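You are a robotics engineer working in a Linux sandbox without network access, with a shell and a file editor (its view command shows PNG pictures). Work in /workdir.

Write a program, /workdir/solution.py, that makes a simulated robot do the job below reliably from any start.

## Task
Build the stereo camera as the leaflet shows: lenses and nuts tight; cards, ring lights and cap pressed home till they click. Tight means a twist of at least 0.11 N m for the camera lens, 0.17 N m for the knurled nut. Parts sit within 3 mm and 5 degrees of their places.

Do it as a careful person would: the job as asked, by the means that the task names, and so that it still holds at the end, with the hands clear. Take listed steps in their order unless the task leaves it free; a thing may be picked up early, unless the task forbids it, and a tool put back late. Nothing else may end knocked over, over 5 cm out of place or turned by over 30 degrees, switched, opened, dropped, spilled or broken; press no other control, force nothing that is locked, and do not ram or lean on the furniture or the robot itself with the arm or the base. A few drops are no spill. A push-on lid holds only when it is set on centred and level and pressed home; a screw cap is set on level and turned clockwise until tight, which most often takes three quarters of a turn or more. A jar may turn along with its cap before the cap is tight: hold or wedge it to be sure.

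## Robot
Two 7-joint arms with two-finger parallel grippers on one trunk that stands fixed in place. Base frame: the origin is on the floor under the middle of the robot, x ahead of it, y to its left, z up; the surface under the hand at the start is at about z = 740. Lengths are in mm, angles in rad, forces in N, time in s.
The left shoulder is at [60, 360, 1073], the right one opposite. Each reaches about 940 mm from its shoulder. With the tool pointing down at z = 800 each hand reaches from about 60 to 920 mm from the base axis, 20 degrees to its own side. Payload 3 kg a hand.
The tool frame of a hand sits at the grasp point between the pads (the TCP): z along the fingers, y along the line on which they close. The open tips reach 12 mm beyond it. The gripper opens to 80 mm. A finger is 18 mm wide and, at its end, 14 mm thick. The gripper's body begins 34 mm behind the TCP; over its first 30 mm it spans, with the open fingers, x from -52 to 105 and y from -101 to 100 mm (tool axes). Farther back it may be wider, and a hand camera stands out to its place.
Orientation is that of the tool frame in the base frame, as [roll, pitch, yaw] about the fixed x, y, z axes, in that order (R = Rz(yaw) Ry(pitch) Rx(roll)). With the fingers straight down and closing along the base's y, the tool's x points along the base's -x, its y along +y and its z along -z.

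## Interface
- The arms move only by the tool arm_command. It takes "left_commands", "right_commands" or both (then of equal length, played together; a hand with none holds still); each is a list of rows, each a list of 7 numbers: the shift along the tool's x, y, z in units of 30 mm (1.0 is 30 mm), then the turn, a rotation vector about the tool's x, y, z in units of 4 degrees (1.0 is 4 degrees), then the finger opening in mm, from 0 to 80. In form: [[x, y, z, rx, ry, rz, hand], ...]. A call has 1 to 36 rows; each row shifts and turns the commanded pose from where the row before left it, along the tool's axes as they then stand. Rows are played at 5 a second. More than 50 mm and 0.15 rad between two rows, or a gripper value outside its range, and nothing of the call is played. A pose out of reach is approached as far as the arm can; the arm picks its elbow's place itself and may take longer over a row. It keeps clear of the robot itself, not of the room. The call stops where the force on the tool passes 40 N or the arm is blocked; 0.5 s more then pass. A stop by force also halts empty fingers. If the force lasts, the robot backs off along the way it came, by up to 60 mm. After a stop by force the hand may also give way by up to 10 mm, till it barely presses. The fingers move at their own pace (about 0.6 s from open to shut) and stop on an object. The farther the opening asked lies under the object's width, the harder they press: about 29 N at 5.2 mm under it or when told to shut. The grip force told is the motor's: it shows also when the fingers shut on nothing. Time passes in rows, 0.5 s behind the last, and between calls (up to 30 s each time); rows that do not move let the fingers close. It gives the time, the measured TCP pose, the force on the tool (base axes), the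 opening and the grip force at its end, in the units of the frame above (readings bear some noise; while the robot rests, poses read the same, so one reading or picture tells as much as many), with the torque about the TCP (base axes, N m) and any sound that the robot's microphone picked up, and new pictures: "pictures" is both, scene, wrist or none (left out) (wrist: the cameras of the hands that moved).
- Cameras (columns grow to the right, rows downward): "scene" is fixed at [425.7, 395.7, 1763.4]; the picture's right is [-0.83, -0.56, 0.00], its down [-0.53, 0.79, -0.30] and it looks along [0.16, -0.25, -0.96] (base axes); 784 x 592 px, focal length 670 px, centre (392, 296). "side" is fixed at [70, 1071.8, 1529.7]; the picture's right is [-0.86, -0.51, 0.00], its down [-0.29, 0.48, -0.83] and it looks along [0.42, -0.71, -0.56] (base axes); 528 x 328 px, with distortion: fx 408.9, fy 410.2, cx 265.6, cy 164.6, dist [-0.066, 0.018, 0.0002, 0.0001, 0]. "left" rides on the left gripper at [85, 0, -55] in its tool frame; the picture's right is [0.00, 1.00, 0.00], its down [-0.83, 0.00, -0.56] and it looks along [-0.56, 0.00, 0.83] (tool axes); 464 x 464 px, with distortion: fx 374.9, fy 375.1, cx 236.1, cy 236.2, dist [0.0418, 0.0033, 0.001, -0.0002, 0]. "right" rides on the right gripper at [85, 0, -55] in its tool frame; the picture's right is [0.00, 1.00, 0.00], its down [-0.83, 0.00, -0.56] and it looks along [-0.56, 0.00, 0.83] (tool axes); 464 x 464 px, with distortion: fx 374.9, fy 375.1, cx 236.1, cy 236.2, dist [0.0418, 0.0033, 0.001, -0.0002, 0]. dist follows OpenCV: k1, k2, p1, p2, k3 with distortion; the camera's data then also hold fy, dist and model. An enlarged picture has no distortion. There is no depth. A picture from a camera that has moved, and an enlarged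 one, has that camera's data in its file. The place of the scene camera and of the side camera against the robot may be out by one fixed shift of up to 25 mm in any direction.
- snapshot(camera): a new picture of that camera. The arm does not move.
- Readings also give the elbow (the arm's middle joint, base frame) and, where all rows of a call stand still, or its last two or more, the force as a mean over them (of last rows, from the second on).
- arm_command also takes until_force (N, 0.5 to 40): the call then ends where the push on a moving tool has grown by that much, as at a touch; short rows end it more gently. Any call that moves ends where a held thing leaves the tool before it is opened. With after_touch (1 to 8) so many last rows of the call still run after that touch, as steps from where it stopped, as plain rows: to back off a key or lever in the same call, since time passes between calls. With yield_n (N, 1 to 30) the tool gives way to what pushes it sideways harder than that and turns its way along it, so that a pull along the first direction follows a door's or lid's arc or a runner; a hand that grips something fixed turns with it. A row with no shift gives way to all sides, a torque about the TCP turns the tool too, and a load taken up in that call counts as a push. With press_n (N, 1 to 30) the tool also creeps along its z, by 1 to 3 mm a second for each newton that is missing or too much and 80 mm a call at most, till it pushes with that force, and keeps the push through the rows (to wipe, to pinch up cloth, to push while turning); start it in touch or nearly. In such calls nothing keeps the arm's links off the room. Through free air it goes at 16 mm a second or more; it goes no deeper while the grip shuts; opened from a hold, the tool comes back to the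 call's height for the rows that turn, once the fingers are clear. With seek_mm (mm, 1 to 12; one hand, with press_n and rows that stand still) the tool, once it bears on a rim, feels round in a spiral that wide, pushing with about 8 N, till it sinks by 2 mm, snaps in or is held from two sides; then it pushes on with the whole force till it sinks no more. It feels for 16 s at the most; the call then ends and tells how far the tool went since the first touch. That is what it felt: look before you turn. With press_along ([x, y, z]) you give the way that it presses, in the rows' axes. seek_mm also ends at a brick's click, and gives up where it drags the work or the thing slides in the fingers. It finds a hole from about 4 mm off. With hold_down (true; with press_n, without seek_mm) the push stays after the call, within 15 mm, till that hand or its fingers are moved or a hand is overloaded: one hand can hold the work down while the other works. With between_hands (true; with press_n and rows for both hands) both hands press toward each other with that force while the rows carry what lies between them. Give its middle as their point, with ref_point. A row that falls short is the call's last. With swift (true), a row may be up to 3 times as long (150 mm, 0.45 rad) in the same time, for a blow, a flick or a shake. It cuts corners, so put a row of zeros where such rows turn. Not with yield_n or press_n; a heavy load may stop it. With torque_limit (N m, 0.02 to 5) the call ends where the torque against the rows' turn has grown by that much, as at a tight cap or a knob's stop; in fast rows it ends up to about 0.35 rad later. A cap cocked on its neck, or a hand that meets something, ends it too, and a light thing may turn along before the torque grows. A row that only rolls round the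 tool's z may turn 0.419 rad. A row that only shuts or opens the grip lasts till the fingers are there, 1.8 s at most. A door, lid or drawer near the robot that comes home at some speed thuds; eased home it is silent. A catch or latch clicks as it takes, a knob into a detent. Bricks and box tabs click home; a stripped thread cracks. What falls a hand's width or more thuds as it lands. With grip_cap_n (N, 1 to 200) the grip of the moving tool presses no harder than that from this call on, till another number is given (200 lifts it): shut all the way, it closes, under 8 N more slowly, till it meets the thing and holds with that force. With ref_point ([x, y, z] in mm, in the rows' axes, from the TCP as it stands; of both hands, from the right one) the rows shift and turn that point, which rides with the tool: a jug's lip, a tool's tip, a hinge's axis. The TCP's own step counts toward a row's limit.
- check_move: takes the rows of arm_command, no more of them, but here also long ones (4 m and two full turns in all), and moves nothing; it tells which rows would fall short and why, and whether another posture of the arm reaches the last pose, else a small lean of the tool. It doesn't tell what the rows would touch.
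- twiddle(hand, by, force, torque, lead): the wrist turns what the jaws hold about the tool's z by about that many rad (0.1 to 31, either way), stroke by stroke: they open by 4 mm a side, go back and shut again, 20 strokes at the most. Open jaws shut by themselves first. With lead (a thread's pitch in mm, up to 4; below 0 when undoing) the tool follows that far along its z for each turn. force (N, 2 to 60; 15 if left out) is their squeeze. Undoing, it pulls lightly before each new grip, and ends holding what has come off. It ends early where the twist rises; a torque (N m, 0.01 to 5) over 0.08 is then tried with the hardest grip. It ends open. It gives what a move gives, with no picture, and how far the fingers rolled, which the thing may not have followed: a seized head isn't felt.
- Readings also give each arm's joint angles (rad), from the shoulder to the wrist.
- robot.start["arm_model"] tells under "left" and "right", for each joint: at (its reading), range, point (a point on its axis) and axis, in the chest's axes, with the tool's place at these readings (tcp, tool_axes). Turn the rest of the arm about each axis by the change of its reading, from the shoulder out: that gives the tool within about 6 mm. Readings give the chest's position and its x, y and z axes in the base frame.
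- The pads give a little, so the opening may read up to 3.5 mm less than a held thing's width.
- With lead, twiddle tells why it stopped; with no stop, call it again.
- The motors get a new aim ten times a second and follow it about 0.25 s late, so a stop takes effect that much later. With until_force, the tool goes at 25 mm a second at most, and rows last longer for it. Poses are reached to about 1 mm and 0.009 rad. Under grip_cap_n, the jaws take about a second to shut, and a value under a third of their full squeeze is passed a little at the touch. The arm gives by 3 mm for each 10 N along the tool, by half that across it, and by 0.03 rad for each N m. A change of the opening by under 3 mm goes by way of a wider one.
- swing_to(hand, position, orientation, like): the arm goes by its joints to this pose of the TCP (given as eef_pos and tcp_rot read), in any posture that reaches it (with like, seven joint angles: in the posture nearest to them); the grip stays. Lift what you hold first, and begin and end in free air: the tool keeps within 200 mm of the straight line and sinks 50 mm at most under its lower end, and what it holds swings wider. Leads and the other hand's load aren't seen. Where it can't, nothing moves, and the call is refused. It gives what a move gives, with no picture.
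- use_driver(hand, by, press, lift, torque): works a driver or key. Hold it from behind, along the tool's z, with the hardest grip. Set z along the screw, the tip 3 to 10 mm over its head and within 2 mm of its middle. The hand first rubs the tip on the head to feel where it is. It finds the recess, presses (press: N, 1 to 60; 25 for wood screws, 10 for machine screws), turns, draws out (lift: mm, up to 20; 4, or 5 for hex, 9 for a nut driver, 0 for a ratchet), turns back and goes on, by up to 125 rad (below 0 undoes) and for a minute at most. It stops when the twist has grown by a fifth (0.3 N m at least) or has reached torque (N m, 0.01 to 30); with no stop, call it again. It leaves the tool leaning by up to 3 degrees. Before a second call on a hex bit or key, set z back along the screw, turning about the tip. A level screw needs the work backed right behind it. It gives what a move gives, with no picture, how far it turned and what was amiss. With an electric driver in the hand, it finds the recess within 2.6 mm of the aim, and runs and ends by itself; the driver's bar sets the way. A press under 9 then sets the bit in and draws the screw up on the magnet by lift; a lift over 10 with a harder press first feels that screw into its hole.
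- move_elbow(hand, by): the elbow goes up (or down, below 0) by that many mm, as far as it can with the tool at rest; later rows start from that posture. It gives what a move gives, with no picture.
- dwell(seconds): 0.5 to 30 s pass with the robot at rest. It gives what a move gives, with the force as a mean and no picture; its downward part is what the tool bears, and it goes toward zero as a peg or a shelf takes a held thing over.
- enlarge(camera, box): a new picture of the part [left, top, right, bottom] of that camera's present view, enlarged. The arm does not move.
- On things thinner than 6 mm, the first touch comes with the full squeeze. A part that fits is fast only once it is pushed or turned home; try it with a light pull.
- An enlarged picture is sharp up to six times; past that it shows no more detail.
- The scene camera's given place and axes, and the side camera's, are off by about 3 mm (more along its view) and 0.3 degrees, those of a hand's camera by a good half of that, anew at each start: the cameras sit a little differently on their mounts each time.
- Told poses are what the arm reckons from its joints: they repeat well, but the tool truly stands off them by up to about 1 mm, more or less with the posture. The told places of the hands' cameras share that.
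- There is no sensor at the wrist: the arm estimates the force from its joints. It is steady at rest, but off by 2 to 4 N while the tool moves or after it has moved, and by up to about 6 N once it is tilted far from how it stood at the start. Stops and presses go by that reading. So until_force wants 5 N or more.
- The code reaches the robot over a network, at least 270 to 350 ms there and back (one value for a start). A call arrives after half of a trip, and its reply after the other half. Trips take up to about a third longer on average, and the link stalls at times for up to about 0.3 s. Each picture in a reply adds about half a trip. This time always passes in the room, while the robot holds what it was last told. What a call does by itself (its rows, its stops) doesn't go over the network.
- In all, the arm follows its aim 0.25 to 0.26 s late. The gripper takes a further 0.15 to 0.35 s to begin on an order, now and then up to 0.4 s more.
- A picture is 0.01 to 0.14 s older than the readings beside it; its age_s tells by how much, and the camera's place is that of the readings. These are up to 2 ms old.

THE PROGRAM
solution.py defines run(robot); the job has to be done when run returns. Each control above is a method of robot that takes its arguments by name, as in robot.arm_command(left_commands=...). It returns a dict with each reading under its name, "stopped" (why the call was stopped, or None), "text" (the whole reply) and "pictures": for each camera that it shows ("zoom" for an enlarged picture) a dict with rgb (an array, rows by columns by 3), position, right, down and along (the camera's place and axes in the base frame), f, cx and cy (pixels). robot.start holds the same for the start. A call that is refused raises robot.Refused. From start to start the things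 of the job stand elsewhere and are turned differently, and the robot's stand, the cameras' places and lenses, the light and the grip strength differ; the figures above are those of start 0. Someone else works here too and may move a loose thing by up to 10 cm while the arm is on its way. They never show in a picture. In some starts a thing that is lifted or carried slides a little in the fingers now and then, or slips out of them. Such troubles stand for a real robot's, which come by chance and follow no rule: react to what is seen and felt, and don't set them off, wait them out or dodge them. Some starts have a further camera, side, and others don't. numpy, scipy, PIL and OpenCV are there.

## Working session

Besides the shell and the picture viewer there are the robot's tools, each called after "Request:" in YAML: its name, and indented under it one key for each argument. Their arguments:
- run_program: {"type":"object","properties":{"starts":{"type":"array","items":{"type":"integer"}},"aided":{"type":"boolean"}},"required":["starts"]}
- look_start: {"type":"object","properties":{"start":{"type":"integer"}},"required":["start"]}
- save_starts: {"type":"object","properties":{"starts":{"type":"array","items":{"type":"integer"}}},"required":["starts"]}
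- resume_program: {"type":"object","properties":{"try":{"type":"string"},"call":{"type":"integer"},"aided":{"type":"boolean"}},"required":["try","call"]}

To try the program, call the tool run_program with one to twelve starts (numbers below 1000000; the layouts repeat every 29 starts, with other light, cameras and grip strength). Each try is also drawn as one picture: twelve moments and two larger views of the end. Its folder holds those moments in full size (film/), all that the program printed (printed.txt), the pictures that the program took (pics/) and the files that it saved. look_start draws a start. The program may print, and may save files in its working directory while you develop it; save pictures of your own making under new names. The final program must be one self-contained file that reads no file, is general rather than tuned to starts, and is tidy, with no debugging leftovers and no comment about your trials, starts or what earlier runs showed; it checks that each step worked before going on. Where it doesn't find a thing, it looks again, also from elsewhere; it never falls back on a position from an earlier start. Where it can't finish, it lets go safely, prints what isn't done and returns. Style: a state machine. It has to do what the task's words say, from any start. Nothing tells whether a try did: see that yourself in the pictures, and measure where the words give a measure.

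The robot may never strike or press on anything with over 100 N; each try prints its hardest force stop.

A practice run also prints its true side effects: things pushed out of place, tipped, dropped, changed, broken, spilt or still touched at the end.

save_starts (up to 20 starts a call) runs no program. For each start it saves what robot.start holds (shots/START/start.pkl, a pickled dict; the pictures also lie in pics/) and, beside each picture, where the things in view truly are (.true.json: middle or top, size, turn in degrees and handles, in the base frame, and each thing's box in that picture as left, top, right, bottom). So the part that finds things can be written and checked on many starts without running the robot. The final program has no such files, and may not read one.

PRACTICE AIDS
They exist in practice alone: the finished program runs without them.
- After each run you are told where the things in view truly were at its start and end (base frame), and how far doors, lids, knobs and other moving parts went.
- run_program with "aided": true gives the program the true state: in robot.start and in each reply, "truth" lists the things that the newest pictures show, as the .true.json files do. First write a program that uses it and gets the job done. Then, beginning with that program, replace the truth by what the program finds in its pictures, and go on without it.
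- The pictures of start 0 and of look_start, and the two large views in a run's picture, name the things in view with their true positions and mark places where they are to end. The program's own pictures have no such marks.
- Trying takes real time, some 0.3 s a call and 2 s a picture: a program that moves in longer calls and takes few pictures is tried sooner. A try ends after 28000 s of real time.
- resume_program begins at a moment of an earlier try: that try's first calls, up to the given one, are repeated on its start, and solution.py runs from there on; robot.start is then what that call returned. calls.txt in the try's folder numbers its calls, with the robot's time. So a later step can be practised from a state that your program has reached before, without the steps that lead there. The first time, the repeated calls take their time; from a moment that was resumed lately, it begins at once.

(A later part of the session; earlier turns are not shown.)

```bash
cd /workdir && cat src/a_shapes.py src/d_arm.py
```

```text
"""Builds the stereo camera of the leaflet.

The hand cameras find every part by its colour and then fit a model of its shape to the edges in
the picture. A planner picks hand, wrist turn and lean for each part so that the hand stays clear
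of everything else, and a state machine works through the leaflet, checking each step.
Lengths are in mm, angles in degrees and forces in N, all in the robot's base frame.
"""
from collections import Counter
from contextlib import suppress
from dataclasses import dataclass
from functools import lru_cache
from itertools import product

import cv2
import numpy as np
from scipy.spatial.transform import Rotation

# ---------------------------------------------------------------------------------------------
# Shapes
# ---------------------------------------------------------------------------------------------

TABLE = 740.0
X, Y, Z = np.eye(3)

PALETTE = {
    'table': (80, 128, 165), 'hand': (0, 0, 0), 'grey': (190, 194, 190), 'white': (225, 226, 215),
    'slate': (115, 120, 120), 'black': (32, 36, 40), 'red': (205, 38, 36), 'wine': (80, 32, 36),
    'gold': (190, 160, 65), 'yellow': (230, 192, 22), 'orange': (228, 118, 40),
    'green': (48, 150, 76), 'blue': (42, 100, 195), 'navy': (36, 52, 98),
    'purple': (112, 72, 185), 'smoke': (50, 44, 66), 'rust': (150, 68, 18),
}
COLOURS = list(PALETTE)


def unit(vector):
    return vector / np.maximum(np.linalg.norm(vector, axis=-1, keepdims=True), 1e-9)


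def turn(axis, degrees):
    return Rotation.from_rotvec(np.radians(degrees) * np.asarray(axis, float)).as_matrix()


def wrap(angle, period=360.0):
    return (angle + period / 2) % period - period / 2


@dataclass
class Solid:
    """An upright prism, round or square, that may have a hole of the same form through it."""
    colour: str
    is_round: bool
    centre: np.ndarray
    half: np.ndarray
    hole: np.ndarray

    def _span(self, origin, rays, half):
        """Where rays enter and leave the endless prism of this half size."""
        if self.is_round:
            a = (rays[:, :2] ** 2).sum(1) + 1e-12
            b = rays[:, :2] @ origin[:2]
            square = b * b - a * (origin[:2] @ origin[:2] - half[0] ** 2)
            root = np.sqrt(np.maximum(square, 0))
            return np.where(square > 0, (-b - root) / a, np.inf), (root - b) / a
        middle, width = -origin[:2] / rays[:, :2], half[:2] / np.abs(rays[:, :2])
        return (middle - width).max(1), (middle + width).min(1)

    def hit(self, origin, rays):
        """How far each ray goes before it meets the solid."""
        origin = origin - self.centre
        middle, width = -origin[2] / rays[:, 2], self.half[2] / np.abs(rays[:, 2])
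        enter, leave = self._span(origin, rays, self.half)
        enter, leave = np.maximum(enter, middle - width), np.minimum(leave, middle + width)
        if self.hole.any():
            near, far = self._span(origin, rays, self.hole)
            enter = np.where((near < enter) & (enter < far), far, enter)
        return np.where((enter < leave) & (enter > 0), enter, np.inf)

    def distance(self, points):
        """How far points are from the solid, taken as filled; below zero inside it."""
        off = np.abs(points - self.centre)
        if self.is_round:
            off = np.c_[np.hypot(off[:, 0], off[:, 1]), off[:, 2]] - self.half[1:]
        else:
            off = off - self.half
        return np.linalg.norm(np.maximum(off, 0), axis=1) + np.minimum(off.max(1), 0)

    def grown(self, pad):
        return Solid(self.colour, self.is_round, self.centre, self.half + pad, np.zeros(2))

    def corners(self):
        """Points that span the solid."""
        a = np.linspace(0, 2 * np.pi, 16, False)
        ring = np.c_[np.cos(a), np.sin(a)] if self.is_round else product((1, -1), repeat=2)
        return self.centre + self.half * [[x, y, z] for x, y in ring for z in (1, -1)]

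    def edges(self, eye, step):
        """Points and directions along all lines that can show as an edge from `eye`."""
        lines, points, tangents = [], [], []
        for half in (self.half[:2], self.hole) if self.hole.any() else (self.half[:2],):
            for z in (-self.half[2], self.half[2]):
                if self.is_round:
                    a = np.linspace(0, 2 * np.pi, max(10, int(6.3 * half[0] / step)), False)
                    points.append(np.c_[half[0] * np.cos(a), half[0] * np.sin(a), z + 0 * a])
                    tangents.append(np.c_[-np.sin(a), np.cos(a), 0 * a])
                else:
                    ring = np.array([[1, 1, 1], [-1, 1, 1], [-1, -1, 1], [1, -1, 1]]) * [*half, z]
                    lines += zip(ring, np.roll(ring, 1, axis=0))
        if self.is_round:
            dx, dy = (eye - self.centre)[:2]
            spread = np.arccos(min(1.0, self.half[0] / (np.hypot(dx, dy) + 1e-9)))
            a = np.arctan2(dy, dx) + np.array([spread, -spread])
            posts = self.half[0] * np.c_[np.cos(a), np.sin(a)]
        else:
            posts = self.half[:2] * list(product((1, -1), repeat=2))
        lines += [(np.r_[p, -self.half[2]], np.r_[p, self.half[2]]) for p in posts]
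        for start, end in lines:
            count = int(np.linalg.norm(end - start) / step)
            points.append(start + np.outer((np.arange(count) + 0.5) / max(count, 1), end - start))
            tangents.append(np.tile(unit(end - start), (count, 1)))
        return np.vstack(points) + self.centre, np.vstack(tangents)


def block(colour, length, width, low, high, x=0.0, y=0.0, hole=(0, 0)):
    return Solid(colour, False, np.array([x, y, (low + high) / 2]),
                 np.array([length, width, high - low]) / 2, np.array(hole) / 2)


def tube(colour, diameter, low, high, x=0.0, bore=0.0):
    return Solid(colour, True, np.array([x, 0, (low + high) / 2]),
                 np.array([diameter, diameter, high - low]) / 2, np.array([bore, bore]) / 2)


def card(colour):
    chips = [block('black', 10.2, 11.2, z, z + 11.2, y=y) for z in (15.3, 31.5) for y in (-8.6, 8.6)]
    return [block(colour, 10, 37.5, 10, 48), block('gold', 5.5, 27, 0, 10), *chips]


def window(x, length, bore, collar):
    """A stretch of the hood's roof with a round hole in it."""
    return [block('yellow', length, 54, 74, 78, x, hole=(bore, bore)),
            tube('yellow', collar, 74, 78, x, bore)]


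# Each shape stands on z = 0. The base's x runs along it, from the green slot to the blue one.
SHAPES = {
    'base': [block('grey', 320, 74.6, 0, 12), block('black', 31.8, 42, 12, 22, hole=(25, 35)),
             block('green', 11.4, 34.5, 12, 22, -37.5), block('blue', 11.4, 34.5, 12, 22, 37.5),
             *(block('black', 37.8, 37.8, 12, 22, x, hole=(31, 31)) for x in (-75, 75)),
             *(tube('grey', 6, 12, 24.5, x) for x in (-141, 141))],
    'holder': [block('slate', 110, 50, 0, 5),
               *(block('slate', 12.5, 34.5, 5, 15, x) for x in (-30, 30))],
    'green card': card('green'),
    'blue card': card('blue'),
    'projector': [block('gold', 23.4, 33.8, 0, 45.6), tube('black', 17.6, 45.6, 61.8),
                  tube('wine', 12, 61, 61.9)],
    'cube': [block('red', 29.6, 29.6, 0, 31), tube('grey', 28, 31, 37.6, bore=21),
             tube('red', 21, 31, 37.5, bore=20.8)],
    'lens': [tube('grey', 20, 0, 5.2), tube('black', 29.5, 5.2, 31.2),
             tube('white', 29.6, 24.8, 27.2), tube('navy', 21.6, 30, 31.3)],
    'hood': [block('yellow', 310, 41, 0, 5), block('yellow', 210, 54, 0, 74, hole=(204, 48)),
             block('black', 204, 48, 5, 70), *window(0, 90, 13, 20), tube('yellow', 20, 78, 84, 0, 13),
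             *window(-75, 60, 23.5, 42), tube('yellow', 42, 78, 84, -75, 35),
             *window(75, 60, 23.5, 42), tube('yellow', 42, 78, 84, 75, 35)],
    'nut': [tube('grey', 15.5, 0, 4), tube('grey', 24.4, 4, 16), tube('black', 6.5, -0.1, 16.1)],
    'filter': [tube('purple', 33.3, 0, 14.2, bore=26.5), tube('smoke', 26.5, 0.1, 14.1)],
    'ring light': [tube('white', 54, 0, 17.8, bore=27.4), tube('black', 27.4, 17, 17.7),
                   tube('slate', 42.4, -0.1, 1)],
    'cap': [tube('orange', 29.6, 0, 14.9), tube('rust', 23, -0.1, 1)],
}


# How well it is known where and how a thing lies.
GUESSED, PRESUMED, EXAMINED = range(3)


@dataclass(eq=False)
class Thing:
    """A set of solids somewhere in the room."""
    kind: str
    position: np.ndarray
    axes: np.ndarray
    solids: list = None
    certainty: int = PRESUMED

    def __post_init__(self):
        self.solids = self.solids or SHAPES[self.kind]
        low = np.min([s.centre - s.half for s in self.solids], axis=0)
        high = np.max([s.centre + s.half for s in self.solids], axis=0)
        self.bounds = Solid('', False, (low + high) / 2, (high - low) / 2, np.zeros(2))

    @property
    def yaw(self):
        return np.degrees(np.arctan2(self.axes[1, 0], self.axes[0, 0]))

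    @property
    def middle(self):
        return self.to_room(self.bounds.centre)

    @property
    def body(self):
        return max(self.solids, key=lambda solid: np.prod(solid.half))

    @property
    def lean(self):
        return np.degrees(np.arccos(np.clip(self.axes[2, 2], -1, 1)))

    @property
    def is_long(self):
        return self.bounds.half[0] > 100

    @property
    def is_round(self):
        return all(solid.is_round for solid in self.solids)

    @property
    def looks_round(self):
        """Whether a turn about the vertical leaves it as it is."""
        return self.is_round and abs(self.axes[2, 2]) > 0.99

    def to_room(self, points):
        return np.asarray(points, float) @ self.axes.T + self.position

    def to_own(self, points):
        return (points - self.position) @ self.axes

    def placed(self, position, axes):
        return Thing(self.kind, np.array(position, float), axes, self.solids)

    def copy(self):
        return self.placed(self.position, self.axes)

    def shift(self, twist, pivot):
        """Moves it by twist[:3] and turns it by the rotation vector twist[3:] about `pivot`."""
        rotation = Rotation.from_rotvec(twist[3:]).as_matrix()
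        self.position = pivot + rotation @ (self.position - pivot) + twist[:3]
        self.axes = rotation @ self.axes

    def outline(self, step=6.0):
        return self.to_room(np.vstack([s.edges(X * 1e3, step)[0] for s in self.solids]))

    def corners(self):
        return self.to_room(np.vstack([solid.corners() for solid in self.solids]))

    def distance(self, points):
        own = self.to_own(points)
        return np.min([solid.distance(own) for solid in self.solids], axis=0)


def standing(kind, x, y, yaw=0.0, z=TABLE):
    return Thing(kind, np.array([x, y, z], float), turn(Z, yaw))


def without(things, *some):
    return [thing for thing in things if thing not in some]


def fingers(opening, pad=0.0):
    """The two fingers in the tool frame, each grown by `pad` on all sides."""
    return [block('hand', length + 2 * pad, outer - inner + 2 * pad, low - pad, high + pad,
                  y=side * (opening + inner + outer) / 2)
            for side in (-1, 1)
            for length, inner, outer, low, high in (
                (18, 0, 14.5, -7, 12), (20, 8, 21, -13, -7), (22, 11, 26.5, -34, -13))]


HAND_BODY = [block('hand', 40, 206, -112, -34), block('hand', 24, 32, -82, -46, x=-40),
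             block('hand', 36, 28, -82, -48, x=90), block('hand', 90, 180, -190, -108)]


# ---------------------------------------------------------------------------------------------
# The arms
# ---------------------------------------------------------------------------------------------
# A pose is [x, y, z, yaw, tilt, roll]. At zero angles the fingers point down and close along y,
# with the camera on the robot's side. A tilt above zero raises the camera.

# Paces, in mm and degrees a row.
SWIFT, STEADY, LADEN, GUARDED, CREEP = (70, 16), (45, 8), (34, 8), (5, 4), (2, 1.5)
STROKE = (30, 21)
UPPER_ARM, FOREARM, FULL_STRETCH = 326.5, 392.5, 719.0
MISHAPS = ('left the tool', 'passed its limit', 'blocked')


class Setback(Exception):
    """A step did not go as planned."""


class OutOfReach(Setback):
    """An arm did not get to where it was sent."""


def tool_axes(poses):
    angles = np.asarray(poses)[..., [3, 5, 4]] + [0, 0, 180]
    return Rotation.from_euler('ZXY', angles, degrees=True).as_matrix()


def pose_from(position, axes, near_yaw):
    yaw, roll, tilt = Rotation.from_matrix(axes).as_euler('ZXY', degrees=True)
    return np.r_[position, near_yaw + wrap(yaw - near_yaw), wrap(tilt - 180), roll]


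def at_height(pose, z):
    return np.r_[pose[:2], z, pose[3:]]


def screwed(pose, degrees):
    """The pose after a clockwise turn about the vertical through the TCP."""
    return pose - degrees * np.eye(6)[3]


def in_tool(thing, pose):
    axes = tool_axes(pose)
    return thing.placed((thing.position - pose[:3]) @ axes, axes.T @ thing.axes)


def in_room(load, pose):
    axes = tool_axes(pose)
    return load.placed(pose[:3] + axes @ load.position, axes @ load.axes)


def turned_about(pose, centre, degrees):
    """The pose after a turn about the vertical through `centre`."""
    place = centre[:2] + turn(Z, degrees)[:2, :2] @ (pose[:2] - centre[:2])
    return np.r_[place, pose[2], pose[3] + degrees, pose[4:]]


class Arm:
    """One arm: collects rows, plays them, and keeps track of its pose and of what it holds."""

    def __init__(self, robot, side):
        self.robot, self.side, self.reply = robot, side, robot.start
        self.sign = 1 if side == 'left' else -1
        self.shoulder = np.array(robot.start['chest position']) + [60, 360 * self.sign, 0]
        self.twist_range = (-164 - 45 * self.sign, 164 - 45 * self.sign)
        self.rows, self.opening, self.clicked = [], 80.0, False
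        self.mount, self.load = None, None
        self.take_bearings()

    def take_bearings(self):
        """Reads the pose afresh, counting the turns of the wrist from its last joint."""
        twist = self.sign * np.degrees(self.reading('joint angles')[6])
        self.pose = np.array([0, 0, 0, self.bearing(self.reading('eef_pos')) + twist, 0, 0])
        self.pose = self.measured

    def reading(self, name):
        return np.array(self.reply[f'{self.side}_{name}'], float)

    def grips(self, width):
        return abs(self.reading('grip_width') - width) < 2.5 and self.reading('grip_force') > 3

    @property
    def measured(self):
        axes = Rotation.from_euler('xyz', self.reading('tcp_rot')).as_matrix()
        return pose_from(self.reading('eef_pos'), axes, self.pose[3])

    @property
    def held(self):
        return in_room(self.load, self.measured)

    def pose_for(self, target, near):
        """The pose, close to `near`, that has the load upright at a target."""
        axes = tool_axes(near)
        axes = Rotation.from_rotvec(np.cross(axes @ self.load.axes[:, 2], Z)).as_matrix() @ axes
        if target.kind in SYMMETRY:
            yaw = self.load.placed(target.position, axes @ self.load.axes).yaw
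            axes = turn(Z, wrap(target.yaw - yaw, min(SYMMETRY[target.kind], 180))) @ axes
        return pose_from(target.position - axes @ self.load.position, axes, near[3])

    def bearing(self, points):
        off = points[..., :2] - self.shoulder[:2]
        return np.degrees(np.arctan2(off[..., 1], off[..., 0]))

    def posture(self, poses):
        """For each pose: how far the arm is stretched, how far its wrist is twisted, where that is."""
        axes = tool_axes(poses)
        flange = poses[:, :3] - 207 * axes[:, :, 2] - self.shoulder

        def outward(forearm):
            return unit(forearm - axes[:, :, 2] * (forearm * axes[:, :, 2]).sum(1, keepdims=True))

        wrist = flange - 88 * outward(flange)
        stretch, along = np.linalg.norm(wrist, axis=1), unit(wrist)
        bend = ((stretch ** 2 + FOREARM ** 2 - UPPER_ARM ** 2) / (2 * stretch * FOREARM)).clip(-1, 1)
        away = outward(along * bend[:, None]
                       - unit(Z - along * along[:, 2:]) * np.sqrt(1 - bend ** 2)[:, None])
        own, rough = np.einsum('ni,nij->nj', away, axes), poses[:, 3] - self.bearing(poses)
        twist = rough + wrap(np.degrees(np.arctan2(-own[:, 1], -own[:, 0])) - rough)
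        return stretch, twist, self.shoulder + flange - 88 * away

    def drawn_in(self, poses):
        """The poses, those out of reach moved toward the shoulder."""
        poses = np.array(poses, float)
        for _ in range(4):
            excess = np.maximum(self.posture(poses)[0] - (FULL_STRETCH - 4), 0)
            poses[:, :2] -= unit(poses[:, :2] - self.shoulder[:2]) * excess[:, None]
        return poses

    def to(self, goal, pace=STEADY):
        """Adds the rows that lead to a pose."""
        change = goal - self.pose
        count = max(np.linalg.norm(change[:3]) / pace[0], np.linalg.norm(change[3:]) / pace[1], 1)
        for pose in np.linspace(self.pose, goal, int(np.ceil(count - 1e-6)) + 1)[1:]:
            axes = tool_axes(self.pose)
            rotation = Rotation.from_matrix(axes.T @ tool_axes(pose)).as_rotvec(degrees=True)
            self.rows.append([*((pose - self.pose)[:3] @ axes / 30).tolist(),
                              *(rotation / 4).tolist(), self.opening])
            self.pose = pose
        return self

    def to_height(self, z, pace=STEADY):
        return self.to(at_height(self.pose, z), pace)

    def to_over(self, goal, height):
        """Moves level till it is over a pose, then down to `height` above it."""
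        self.to(at_height(goal, self.pose[2]))
        self.to_height(min(self.pose[2], goal[2] + height), (25, 2)).play()

    def wait(self, count=1):
        self.rows += [[0.0] * 6 + [self.opening]] * count
        return self

    def grip(self, opening):
        self.opening = float(np.clip(opening, 0, 80))
        return self.wait()

    def play(self, **options):
        """Plays the rows collected. Only a move that feels its way may stop early."""
        rows, self.rows = self.rows, []
        if 'press_n' in options:
            options['press_along'] = (-Z @ tool_axes(self.measured)).tolist()
        for first in range(0, len(rows), 36):
            self.reply = self.robot.arm_command(
                **{f'{self.side}_commands': rows[first:first + 36]}, **options)
            self.clicked |= any(line.startswith('heard') and ('snap' in line or 'click' in line)
                                for line in self.reply['text'].splitlines())
            if self.reply['stopped']:
                break
        feels = bool(options.keys() & {'until_force', 'press_n', 'torque_limit'})
        stopped, measured = self.reply['stopped'], self.measured
        if stopped or 'seek_mm' in options:
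            self.pose = measured
        elif 'press_n' in options:
            self.pose[2] = measured[2] - 0.3 * options['press_n']
        elif not feels:
            slack = np.array([0.8, 0.8, 0.8, 0.5, 0.5, 0.5])
            self.pose = measured + np.clip(self.pose - measured, -slack, slack)
        if self.load and (self.reading('grip_width') < 4 or self.reading('grip_force') < 3):
            raise Setback(f'the {self.load.kind} has left the fingers')
        if stopped and (not feels or any(word in stopped for word in MISHAPS)):
            raise Setback(f'the {self.side} arm was {stopped.split(";")[0]}')
        return bool(stopped)

    def twiddle(self, **options):
        """Turns what stands between the fingers. Tells whether it reached the torque asked for."""
        self.reply = self.robot.twiddle(hand=self.side, **options)
        self.opening = float(self.reading('grip_width'))
        self.take_bearings()
        return 'torque asked' in (self.reply['stopped'] or '')

    @property
    def is_wound(self):
        """Whether the joints that turn about the arm's length have drifted far from their middle."""
        return np.abs(self.reading('joint angles')[[0, 2, 4]]).max() > 1.5

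    def unwind(self, pose):
        """Swings to a pose in free air, in the posture that the arm began with."""
        self.reply = self.robot.swing_to(
            hand=self.side, position=pose[:3].tolist(),
            orientation=Rotation.from_matrix(tool_axes(pose)).as_euler('xyz').tolist(),
            like=list(self.robot.start[f'{self.side}_joint angles']))
        self.take_bearings()

    def reaches(self, poses):
        """Asks the robot whether the arm could go through these poses from where it stands."""
        start = self.pose
        for pose in poses:
            self.to(pose, (200, 30))
        rows, self.rows, self.pose = self.rows[:36], [], start
        reply = self.robot.check_move(**{f'{self.side}_commands': rows})
        return 'would fall short' not in reply['text']

    def look(self):
        """A new picture of the hand's camera."""
        width = self.robot.start['pictures'][self.side]['rgb'].shape[1]
        picture = self.robot.enlarge(camera=self.side, box=[0, 0, width, width])['pictures']['zoom']
        pose = self.measured
        hand = Thing('hand', pose[:3], tool_axes(pose), fingers(float(self.reading('grip_width')), 1))
        return View(picture, hand, np.zeros(6) if self.mount is None else self.mount)
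```

```bash
cd /workdir && cat src/b_vision.py src/c_survey.py
```

```text
# ---------------------------------------------------------------------------------------------
# Fitting shapes to pictures
# ---------------------------------------------------------------------------------------------

def log_colour(rgb):
    return np.log(np.asarray(rgb, np.float32) + 12)


TONES = log_colour(list(PALETTE.values()))


class View:
    """A picture without distortion, and where it was taken from."""

    def __init__(self, picture, hand=None, mount=np.zeros(6)):
        self.rgb = np.ascontiguousarray(picture['rgb'], np.uint8)
        self.tones = log_colour(cv2.GaussianBlur(self.rgb.astype(np.float32), (0, 0), 0.8))
        self.focal = float(picture['f'])
        self.centre = np.array([picture['cx'], picture['cy']], float)
        self.eye = np.array(picture['position'], float)
        self.axes = np.array([picture['right'], picture['down'], picture['along']], float).T
        self.hand = hand
        self.remount(mount)

    def remount(self, error):
        """Corrects the camera's place by a shift and a turn in its own axes."""
        self.eye = self.eye + self.axes @ error[:3]
        self.axes = self.axes @ Rotation.from_rotvec(error[3:]).as_matrix()

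    def project(self, points):
        own = (points - self.eye) @ self.axes
        depth = np.maximum(own[..., 2], 1e-3)
        return self.centre + self.focal * own[..., :2] / depth[..., None], depth

    def rays(self, pixels):
        flat = (np.atleast_2d(pixels) - self.centre) / self.focal
        return np.c_[flat, np.ones(len(flat))] @ self.axes.T + 1e-9

    def on_level(self, pixels, z):
        rays = self.rays(pixels)
        return self.eye + rays * ((z - self.eye[2]) / np.minimum(rays[:, 2:], -1e-3))

    def inside(self, pixels, border=0.0):
        size = np.array(self.rgb.shape[1::-1])
        return ((pixels >= border) & (pixels <= size - 1 - border)).all(-1)

    def render(self, pixels, things):
        """The colour and the depth that the models give at these pixels."""
        rays = self.rays(pixels)
        depth = np.where(rays[:, 2] < 0, (TABLE - self.eye[2]) / rays[:, 2], 1e6)
        colour = np.zeros(len(rays), int)
        for thing in things + ([self.hand] if self.hand else []):
            eye, own = thing.to_own(self.eye), rays @ thing.axes
            near = np.flatnonzero((thing.bounds.hit(eye, own) < depth)
                                  | (thing.bounds.distance(eye[None]) < 0))
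            for solid in thing.solids if len(near) else ():
                hit = solid.hit(eye, own[near])
                front = hit < depth[near]
                depth[near[front]] = hit[front]
                colour[near[front]] = COLOURS.index(solid.colour)
        return colour, depth


class Edges:
    """The edges that a group of things should show in a view, and the picture across them.

    For each edge point, `strength` tells how much the picture looks like the expected change of
    colour at each of the offsets `across` (mm); `pull` is the way in the room that offsets count.
    """

    def __init__(self, view, group, scene, reach, focus=None):
        scale = view.focal / max(np.linalg.norm(group[0].middle - view.eye), 30)
        step = max(1.5 if max(t.bounds.half[0] for t in group) < 60 else 2.5, 2.5 / scale)
        found = [(thing.to_room(p), t @ thing.axes.T) for thing in group for solid in thing.solids
                 for p, t in [solid.edges(thing.to_own(view.eye), step)]]
        points, tangents = (np.vstack(part) for part in zip(*found))
        pixels, depth = view.project(points)
        keep = view.inside(pixels, 4) & (depth > 15)
        points, tangents, pixels, depth = points[keep], tangents[keep], pixels[keep], depth[keep]
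        along = unit(view.project(points + 0.1 * tangents)[0] - pixels)
        normal, per_mm = along[:, ::-1] * [1, -1], view.focal / depth[:, None]
        things = group + [thing for thing in scene if thing not in group]
        gap = normal * np.maximum(0.4 * per_mm, 0.7)
        colour, seen = view.render(np.vstack([pixels - gap, pixels + gap]), things)
        colour, seen = colour.reshape(2, -1), seen.reshape(2, -1)
        keep = ((colour[0] != colour[1]) & (colour != COLOURS.index('hand')).all(0)
                & (np.abs(seen.min(0) - depth) < 2 + 3 / per_mm[:, 0]))
        self.points, pixels, normal, per_mm = points[keep], pixels[keep], normal[keep], per_mm[keep]
        self.pull = np.c_[normal, -((pixels - view.centre) * normal).sum(1) / view.focal]
        self.pull = self.pull @ view.axes.T
        self.weight = np.ones(len(self.points))
        if focus is not None:
            self.weight /= 1 + ((self.points - focus) ** 2).sum(1) / 60 ** 2
        self.tolerance = max(0.5, 1.0 / scale)
        pitch = self.tolerance / 3
        count = int(reach / pitch) + 2
        self.across = np.arange(-count, count + 1) * pitch
        self.strength = np.zeros((0, len(self.across)))
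        if len(self.points):
            change = TONES[colour[1, keep]] - TONES[colour[0, keep]]
            offsets = np.arange(-count - 4, count + 5) * pitch
            path = pixels[:, None] + (normal * per_mm)[:, None] * offsets[:, None]
            self.strength = self._steps(view, path.astype(np.float32), change)

    @staticmethod
    def _steps(view, path, change):
        """Steps in colour along each path. Hue counts more than brightness, which shadows alter."""
        change = unit(change) * np.minimum(np.linalg.norm(change, axis=1, keepdims=True), 0.9)
        key = change - 0.85 * change.mean(1, keepdims=True)
        key /= np.maximum((key * change).sum(1, keepdims=True), 0.05)
        tones = cv2.remap(view.tones, path[..., 0], path[..., 1], cv2.INTER_LINEAR,
                          borderMode=cv2.BORDER_REPLICATE)
        level = (tones * key[:, None].astype(np.float32)).sum(2)
        kernel = np.array([[-1, -2, -2, -1.5, 0, 1.5, 2, 2, 1]], np.float32) / 5.5
        return np.maximum(cv2.filter2D(level, -1, kernel)[:, 4:-4], 0)

    def slopes(self, pivot):
        """How each edge point's offset changes with a shift and a turn about `pivot`."""
        return np.c_[self.pull, np.cross(self.points - pivot, self.pull)]

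    def nearest(self, spread):
        """For each edge point, the offset of the best step near it and how much it counts."""
        rows = np.arange(len(self.points))
        padded = np.pad(self.strength, ((0, 0), (1, 1)), constant_values=np.inf)
        peaks = (self.strength >= padded[:, :-2]) & (self.strength > padded[:, 2:])
        merit = peaks * np.minimum(self.strength, 0.8) * np.exp(-0.5 * (self.across / spread) ** 2)
        best = np.clip(merit.argmax(1), 1, len(self.across) - 2)
        before, peak, after = (self.strength[rows, best + k] for k in (-1, 0, 1))
        fraction = np.clip(0.5 * (after - before) / np.maximum(2 * peak - before - after, 1e-6), -1, 1)
        offset = self.across[best] + fraction * (self.across[1] - self.across[0])
        return offset, self.weight * peaks[rows, best] * np.clip((peak - 0.1) / 0.3, 0, 1)


def solve(slopes, offsets, weights, tolerance, stiffness, pulled=0.0):
    """Robust least squares, with a spring of `stiffness` that pulls the answer to `pulled`."""
    answer = np.zeros(slopes.shape[1])
    for width in (4, 2, 1, 1):
        share = weights / (1 + ((offsets - slopes @ answer) / (width * tolerance)) ** 2)
        answer = np.linalg.solve((slopes.T * share) @ slopes + np.diag(stiffness),
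                                 (slopes.T * share) @ offsets + stiffness * pulled)
    return answer


def slide(axis, spread):
    return np.r_[axis, 0, 0, 0] * spread


def swivel(axis, degrees):
    return np.r_[0, 0, 0, axis] * np.radians(degrees)


def on_table(thing, spread, degrees):
    """The ways in which a standing thing may be off its assumed place, each at its likely size."""
    ways = [slide(X, spread), slide(Y, spread)]
    return ways if thing.looks_round else ways + [swivel(Z, degrees)]


def fit(views, group, scene, ways, search=True, focus=None):
    """Moves a rigid group of things along `ways` till its edges lie on those in the views.

    Returns the share of edge points that then match, and how many there are.
    """
    ways = np.array(ways).T
    pivot = group[0].middle if focus is None else focus
    size = np.linalg.norm(group[0].bounds.half)
    extent = np.linalg.norm(ways[:3], axis=0) + size * np.linalg.norm(ways[3:], axis=0)
    moved, score, count = np.zeros(ways.shape[1]), 0.0, 0
    for stage in range(0 if search else 1, 4):
        reach = 2.2 * np.linalg.norm(extent[:3]) if stage == 0 else 3.0
        edges = [Edges(view, group, scene, reach, focus) for view in views]
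        edges = [e for e in edges if len(e.points)]
        count = sum(len(e.points) for e in edges)
        if count < 8:
            return 0.0, count
        slopes = [e.slopes(pivot) @ ways for e in edges]
        tolerance = np.mean([e.tolerance for e in edges])
        if stage == 0:
            step = best_on_grid(edges, slopes, extent)
        else:
            offsets, weights = (np.concatenate(part) for part in zip(
                *(e.nearest(tolerance * (3 if stage == 1 else 1.5)) for e in edges)))
            step = solve(np.vstack(slopes), offsets, weights, tolerance,
                         np.full(len(moved), 2.0), -moved)
            close = np.abs(offsets - np.vstack(slopes) @ step) < 1.3 * tolerance
            score = (weights * close).sum() / sum(e.weight.sum() for e in edges)
        moved += step
        for thing in group:
            thing.shift(ways @ step, pivot)
        pivot = pivot + (ways @ step)[:3]
    return score, count


def best_fit(views, group, scene, trials, focus=None):
    """Fits copies of a group, once for each trial: a twist to start from, the ways, a handicap."""
    results = []
    for twist, ways, handicap in trials:
        copies = [thing.copy() for thing in group]
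        for thing in copies:
            thing.shift(twist + np.zeros(6), group[0].position)
        score, count = fit(views, copies, scene, ways, True, focus)
        results.append((score * min(1.0, count / 25) - handicap, copies))
    return max(results, key=lambda result: result[0])


def best_on_grid(edges, slopes, extent):
    """Tries the first three ways on a grid of twice their likely size; gives the best step."""
    ticks = [np.linspace(-2, 2, 2 * int(np.clip(2 * e / 1.2, 1, 8)) + 1) for e in extent[:3]]
    grid = np.array(list(product(*ticks)))
    cell = max(e * (t[1] - t[0]) for e, t in zip(extent, ticks))
    merit = np.zeros(len(grid))
    for e, slope in zip(edges, slopes):
        pitch, some = e.across[1] - e.across[0], slice(None, None, len(e.points) // 250 + 1)
        kernel = np.ones((1, 2 * int(cell / pitch / 2) + 1), np.uint8)
        strength = cv2.dilate(np.minimum(e.strength[some], 0.6), kernel)
        index = np.rint((slope[some, :len(ticks)] @ grid.T - e.across[0]) / pitch).astype(int)
        merit += e.weight[some] @ np.take_along_axis(strength, index.clip(0, len(e.across) - 1), 1)
    best = grid[(merit * (1 - 0.01 * (grid ** 2).sum(1))).argmax()]
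    return np.r_[best, np.zeros(len(extent) - len(best))]


def calibrate(views, base, scene):
    """How a hand camera is off its told place, from views of the base at several wrist turns."""
    spread = np.r_[[2.0] * 3, [0.004] * 3]
    total, scores = np.zeros(6), []
    for stage in range(5):
        slopes, offsets, weights, scores = [], [], [], []
        for view in views:
            copy = base.copy()
            others = [thing for thing in scene if thing is not base]
            scores.append(fit([view], [copy], others, on_table(base, 4, 1), stage == 0)[0])
            edges = Edges(view, [copy], others, 3.0)
            offset, weight = edges.nearest(1.0)
            true = base.to_room(copy.to_own(edges.points))
            camera = edges.slopes(view.eye)
            slopes.append(np.c_[-camera[:, :3] @ view.axes, -camera[:, 3:] @ view.axes,
                                edges.slopes(base.position)[:, [0, 1, 5]]])
            offsets.append(offset + ((edges.points - true) * edges.pull).sum(1))
            weights.append(weight)
        step = solve(np.vstack(slopes), np.concatenate(offsets), np.concatenate(weights), 0.7,
                     np.r_[8 / spread ** 2, 1e-3, 1e-3, 1], np.r_[-total, 0, 0, 0])
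        total += step[:6]
        base.shift(np.r_[step[6:8], 0, 0, 0, step[8]], base.position)
        for view in views:
            view.remount(step[:6])
    misfit = [np.average(np.abs(o), weights=w + 1e-9) for o, w in zip(offsets, weights) if len(o)]
    return total, min(scores), max(misfit, default=np.inf)


# ---------------------------------------------------------------------------------------------
# Finding things on the table
# ---------------------------------------------------------------------------------------------

CELL = 4.0
GRID = np.dstack(np.meshgrid(np.arange(340, 1140, CELL), np.arange(-680, 840, CELL), indexing='ij'))
HIDDEN = -1
CAST = np.array([0.12, 0.05])   # the hue that grey things have once a picture is balanced
LEAFLET_WIDTH, LEAFLET_SLOPE, LEAFLET_HEIGHT = 410.0, 60.0, 270.0

# The colours told apart in wide views, each with the least share of its full depth that counts.
HUES = {'table': 0.9, 'grey': 1.0, 'red': 0.45, 'orange': 0.8, 'gold': 0.6, 'yellow': 0.7,
        'green': 0.6, 'blue': 0.9, 'purple': 0.55}
MARKS = {
    'base': ('grey', 'black', 'green', 'blue'), 'hood': ('yellow', 'gold'), 'green card': ('green',),
    'blue card': ('blue',), 'ring light': ('grey',), 'projector': ('gold', 'yellow'),
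    'cube': ('red',), 'filter': ('purple',), 'cap': ('orange',), 'nut': ('grey',), 'lens': ('black',),
}
SYMMETRY = {'base': 360, 'hood': 180, 'green card': 180, 'blue card': 180, 'projector': 180, 'cube': 90}


def is_any(labels, *colours):
    return np.isin(labels, [COLOURS.index(name) for name in colours])


def balanced(tones):
    """A picture's tones, with the table's blue taken as the measure of the light."""
    bluish = (tones[..., 2] - tones[..., 0] > 0.3) & (tones[..., 1] - tones[..., 0] > 0.15)
    return tones - np.median(tones[bluish], axis=0) + TONES[0] if bluish.mean() > 0.05 else tones


def sort_colours(view):
    """Labels each pixel with a colour."""
    tones = balanced(view.tones)
    chroma, misfits = np.diff(tones, axis=2), []
    for name, palest in HUES.items():
        hue = np.diff(TONES[COLOURS.index(name)])
        depth = np.clip(chroma @ hue / (hue @ hue), palest, 1.2)
        misfits.append(np.linalg.norm(chroma - depth[..., None] * hue, axis=2))
    labels = np.array([COLOURS.index(name) for name in HUES])[np.argmin(misfits, axis=0)]
    shade = cv2.morphologyEx(tones[..., 1], cv2.MORPH_BLACKHAT, np.ones((45, 45), np.uint8))
    dark = (shade * misfits[0] > 0.055) & (tones[..., 2] < TONES[0, 2] - 0.3)
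    labels[dark & is_any(labels, 'table', 'grey', 'blue')] = COLOURS.index('black')
    return labels


def leaflet_board(foot, yaw, width):
    """The leaflet on its stand; it leans away from the robot along `yaw`."""
    cuts = np.linspace(0, LEAFLET_HEIGHT / np.sin(np.radians(LEAFLET_SLOPE)), 25)
    return Thing('leaflet', np.array([*foot, TABLE]), turn(Z, yaw) @ turn(Y, 90 - LEAFLET_SLOPE),
                 [block('white', 30, width, low, high, x=15) for low, high in zip(cuts, cuts[1:])])


class Survey:
    """Wide views of the table, and the search for things in them."""

    def __init__(self, views):
        self.views, self.labels = views, [sort_colours(view) for view in views]
        for view, labels in zip(self.views, self.labels):
            coarse = np.dstack(np.meshgrid(*[np.arange(2, n, 4) for n in labels.shape[::-1]]))
            hand = is_any(view.render(coarse.reshape(-1, 2), [])[0], 'hand')
            hand = cv2.dilate(hand.reshape(coarse.shape[:2]).astype(np.uint8), np.ones((3, 3)))
            labels[cv2.resize(hand, labels.shape[::-1], interpolation=cv2.INTER_NEAREST) > 0] = HIDDEN
        self.tabletop = self._tabletop()

    def _tabletop(self):
        """The cells of the grid that lie within the outline of the table."""
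        bare = (self.share(('table',), TABLE) > 0.6).astype(np.uint8)
        bare = cv2.morphologyEx(bare, cv2.MORPH_OPEN, np.ones((7, 7), np.uint8))
        patches = cv2.findContours(bare, cv2.RETR_EXTERNAL, cv2.CHAIN_APPROX_SIMPLE)[0]
        if patches:
            cv2.fillConvexPoly(bare, cv2.convexHull(max(patches, key=cv2.contourArea)), 2)
        return cv2.erode(bare, np.ones((5, 5), np.uint8)) == 2

    def explain(self, thing, pad=2.0):
        """Blanks out a thing that has been found, so that it is not taken for another."""
        for view, labels in zip(self.views, self.labels):
            mask = np.zeros(labels.shape, np.uint8)
            for solid in thing.solids:
                pixels, depth = view.project(thing.to_room(solid.grown(pad).edges(X * 1e3, 3.0)[0]))
                if (depth > 10).any():
                    cv2.fillConvexPoly(mask, cv2.convexHull(pixels[depth > 10].astype(np.int32)), 1)
            labels[mask > 0] = HIDDEN

    def share(self, colours, z):
        """For each cell of the grid at height z, the share of views that show these colours."""
        marked, seen = np.zeros((2, *GRID.shape[:2]), np.float32)
        for view, labels in zip(self.views, self.labels):
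            pixels = view.project(np.dstack([GRID, np.full(GRID.shape[:2], z)]))[0]
            masks = np.dstack([is_any(labels, *colours), labels != HIDDEN])
            flat = cv2.remap(cv2.blur(masks.astype(np.float32), (3, 3)),
                             pixels.clip(-9, 9999).astype(np.float32), None, cv2.INTER_LINEAR)
            marked, seen = marked + flat[..., 0], seen + flat[..., 1]
        return marked / np.maximum(seen, 0.5)

    def spots(self, model, count):
        """The likeliest places and turns for a thing, judged by its colours alone."""
        share = self.share(MARKS[model.kind], model.middle[2])
        length, width = np.ptp(model.outline(), axis=0)[:2] / 2
        is_long = length > 50
        if not is_long:
            length = width = (length + width) / 2 + 1
        size = int((length + 20) / CELL)
        cells = np.dstack(np.meshgrid(*[np.arange(-size, size + 1) * CELL] * 2, indexing='ij'))
        yaws, answers = np.arange(0, 180, 5) if is_long else [0], []
        for yaw in yaws:
            own = np.abs(cells @ turn(Z, yaw)[:2, :2])
            off = (own - [length, width]).max(2) if is_long else np.linalg.norm(own, axis=2) - length
            core, rim = off < 0, (off > 5) & (off < 20)
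            kernel = core / core.sum() - 0.9 * rim / rim.sum()
            answers.append(cv2.filter2D(share, -1, kernel.astype(np.float32)))
        best, which = np.max(answers, axis=0) * self.tabletop, np.argmax(answers, axis=0)
        for _ in range(count):
            cell = np.unravel_index(best.argmax(), best.shape)
            if best[cell] < 0.1:
                return
            yield GRID[cell], yaws[which[cell]] if is_long else None
            best[np.linalg.norm(GRID - GRID[cell], axis=2) < 22] = 0

    def best_view(self, thing, scene):
        """The view that shows the thing most fully and largest."""
        def merit(view):
            pixels, depth = view.project(thing.outline(10.0))
            free = view.inside(pixels, 6) & (view.render(pixels, scene)[1] > depth - 15)
            return free.mean() ** 4 * view.focal / np.linalg.norm(thing.middle - view.eye)
        return max(self.views, key=merit)

    def colour_match(self, thing):
        """How well the views show the thing's main colour on it and table around it."""
        inner, outer = [], []
        for view, labels in zip(self.views, self.labels):
            corners = view.project(thing.outline())[0]
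            margin = 10 * view.focal / np.linalg.norm(thing.middle - view.eye)
            pixels = np.linspace(corners.min(0) - margin, corners.max(0) + margin, 40)
            pixels = np.dstack(np.meshgrid(*pixels.T)).reshape(-1, 2)
            pixels = pixels[view.inside(pixels)]
            seen = labels[tuple(np.rint(pixels[:, ::-1]).astype(int).T)]
            colour = view.render(pixels, [thing])[0][seen != HIDDEN]
            marked = is_any(seen[seen != HIDDEN], *MARKS[thing.kind])
            inner += list(marked[is_any(colour, thing.body.colour)])
            outer += list(marked[is_any(colour, 'table')])
        if min(len(inner), len(outer)) < 15:
            return 0.0
        return float(np.clip((np.mean(inner) - 1.5 * np.mean(outer)) / 0.6, 0, 1))

    def confirm(self, thing, scene, spread, degrees):
        """Fits a thing in its best view and tells how well its edges match."""
        view = self.best_view(thing, scene)
        score, count = fit([view], [thing], scene, on_table(thing, spread, degrees))
        return score * min(1.0, count / (150 if thing.is_long else 20))

    def still_shows(self, thing, scene):
        """Whether a thing that was found before is still where it was."""
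        copy = thing.copy()
        score = self.confirm(copy, [other for other in scene if other is not thing], 2, 2)
        return (score > 0.4 and self.colour_match(copy) > 0.4
                and np.abs(copy.corners() - thing.corners()).max() < 6)

    def find(self, model, wanted, scene):
        """Up to `wanted` further things that rest as `model` does, each with how sure it is."""
        found = []
        for place, yaw in self.spots(model, wanted + 3) if wanted else ():
            period = SYMMETRY.get(model.kind, 360) if model.axes[2, 2] > 0.9 else 360
            if yaw is not None:
                yaws, spread, degrees = np.arange(yaw, yaw + period, 180), 9, 2.5
            else:
                yaws, spread, degrees = [0] if model.looks_round else range(0, period, 30), 6, 8
            tries = []
            for angle in yaws:
                thing = model.placed(model.position + [*(place - model.middle[:2]), 0], model.axes)
                thing.shift(swivel(Z, angle), thing.middle)
                tries.append((self.confirm(thing, scene, spread, degrees), thing))
            score, thing = max(tries, key=lambda item: item[0])
            found.append((self.colour_match(thing) * np.sqrt(score), thing))
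            found.sort(key=lambda item: -item[0])
            found = [item for k, item in enumerate(found) if all(
                item[1].distance(other.middle[None])[0] > 6 for _, other in found[:k])]
            if sum(sure > 0.8 for sure, _ in found) >= wanted:
                break
        return found[:wanted]

    def leaflet(self):
        """The leaflet, found by the line where its paper meets the table."""
        paper = self.share(('grey',), TABLE) > 0.6
        table = self.share(('table',), TABLE) > 0.6
        wide = cv2.blur(paper.astype(np.float32), (15, 15)) > 0.5
        points = GRID[np.roll(table, 2, 0) & paper & np.roll(wide, -7, 0) & (GRID[..., 0] > 820)]
        lines = [(yaw, x, own[np.abs(own[:, 0] - x) < 5, 1])
                 for yaw in np.arange(-30, 30.1, 1.0) for own in [points @ turn(Z, yaw)[:2, :2]]
                 for x in np.unique(np.round(own[:, 0] / CELL) * CELL)]
        yaw, x, along = max(lines, key=lambda line: len(line[2]), default=(0, 0, []))
        if len(along) < 15:
            return None
        foot = turn(Z, yaw)[:2, :2] @ [x - 2, (along.min() + along.max()) / 2]
        return leaflet_board(foot, yaw, max(np.ptp(along), 2 * LEAFLET_WIDTH - np.ptp(along)))
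```

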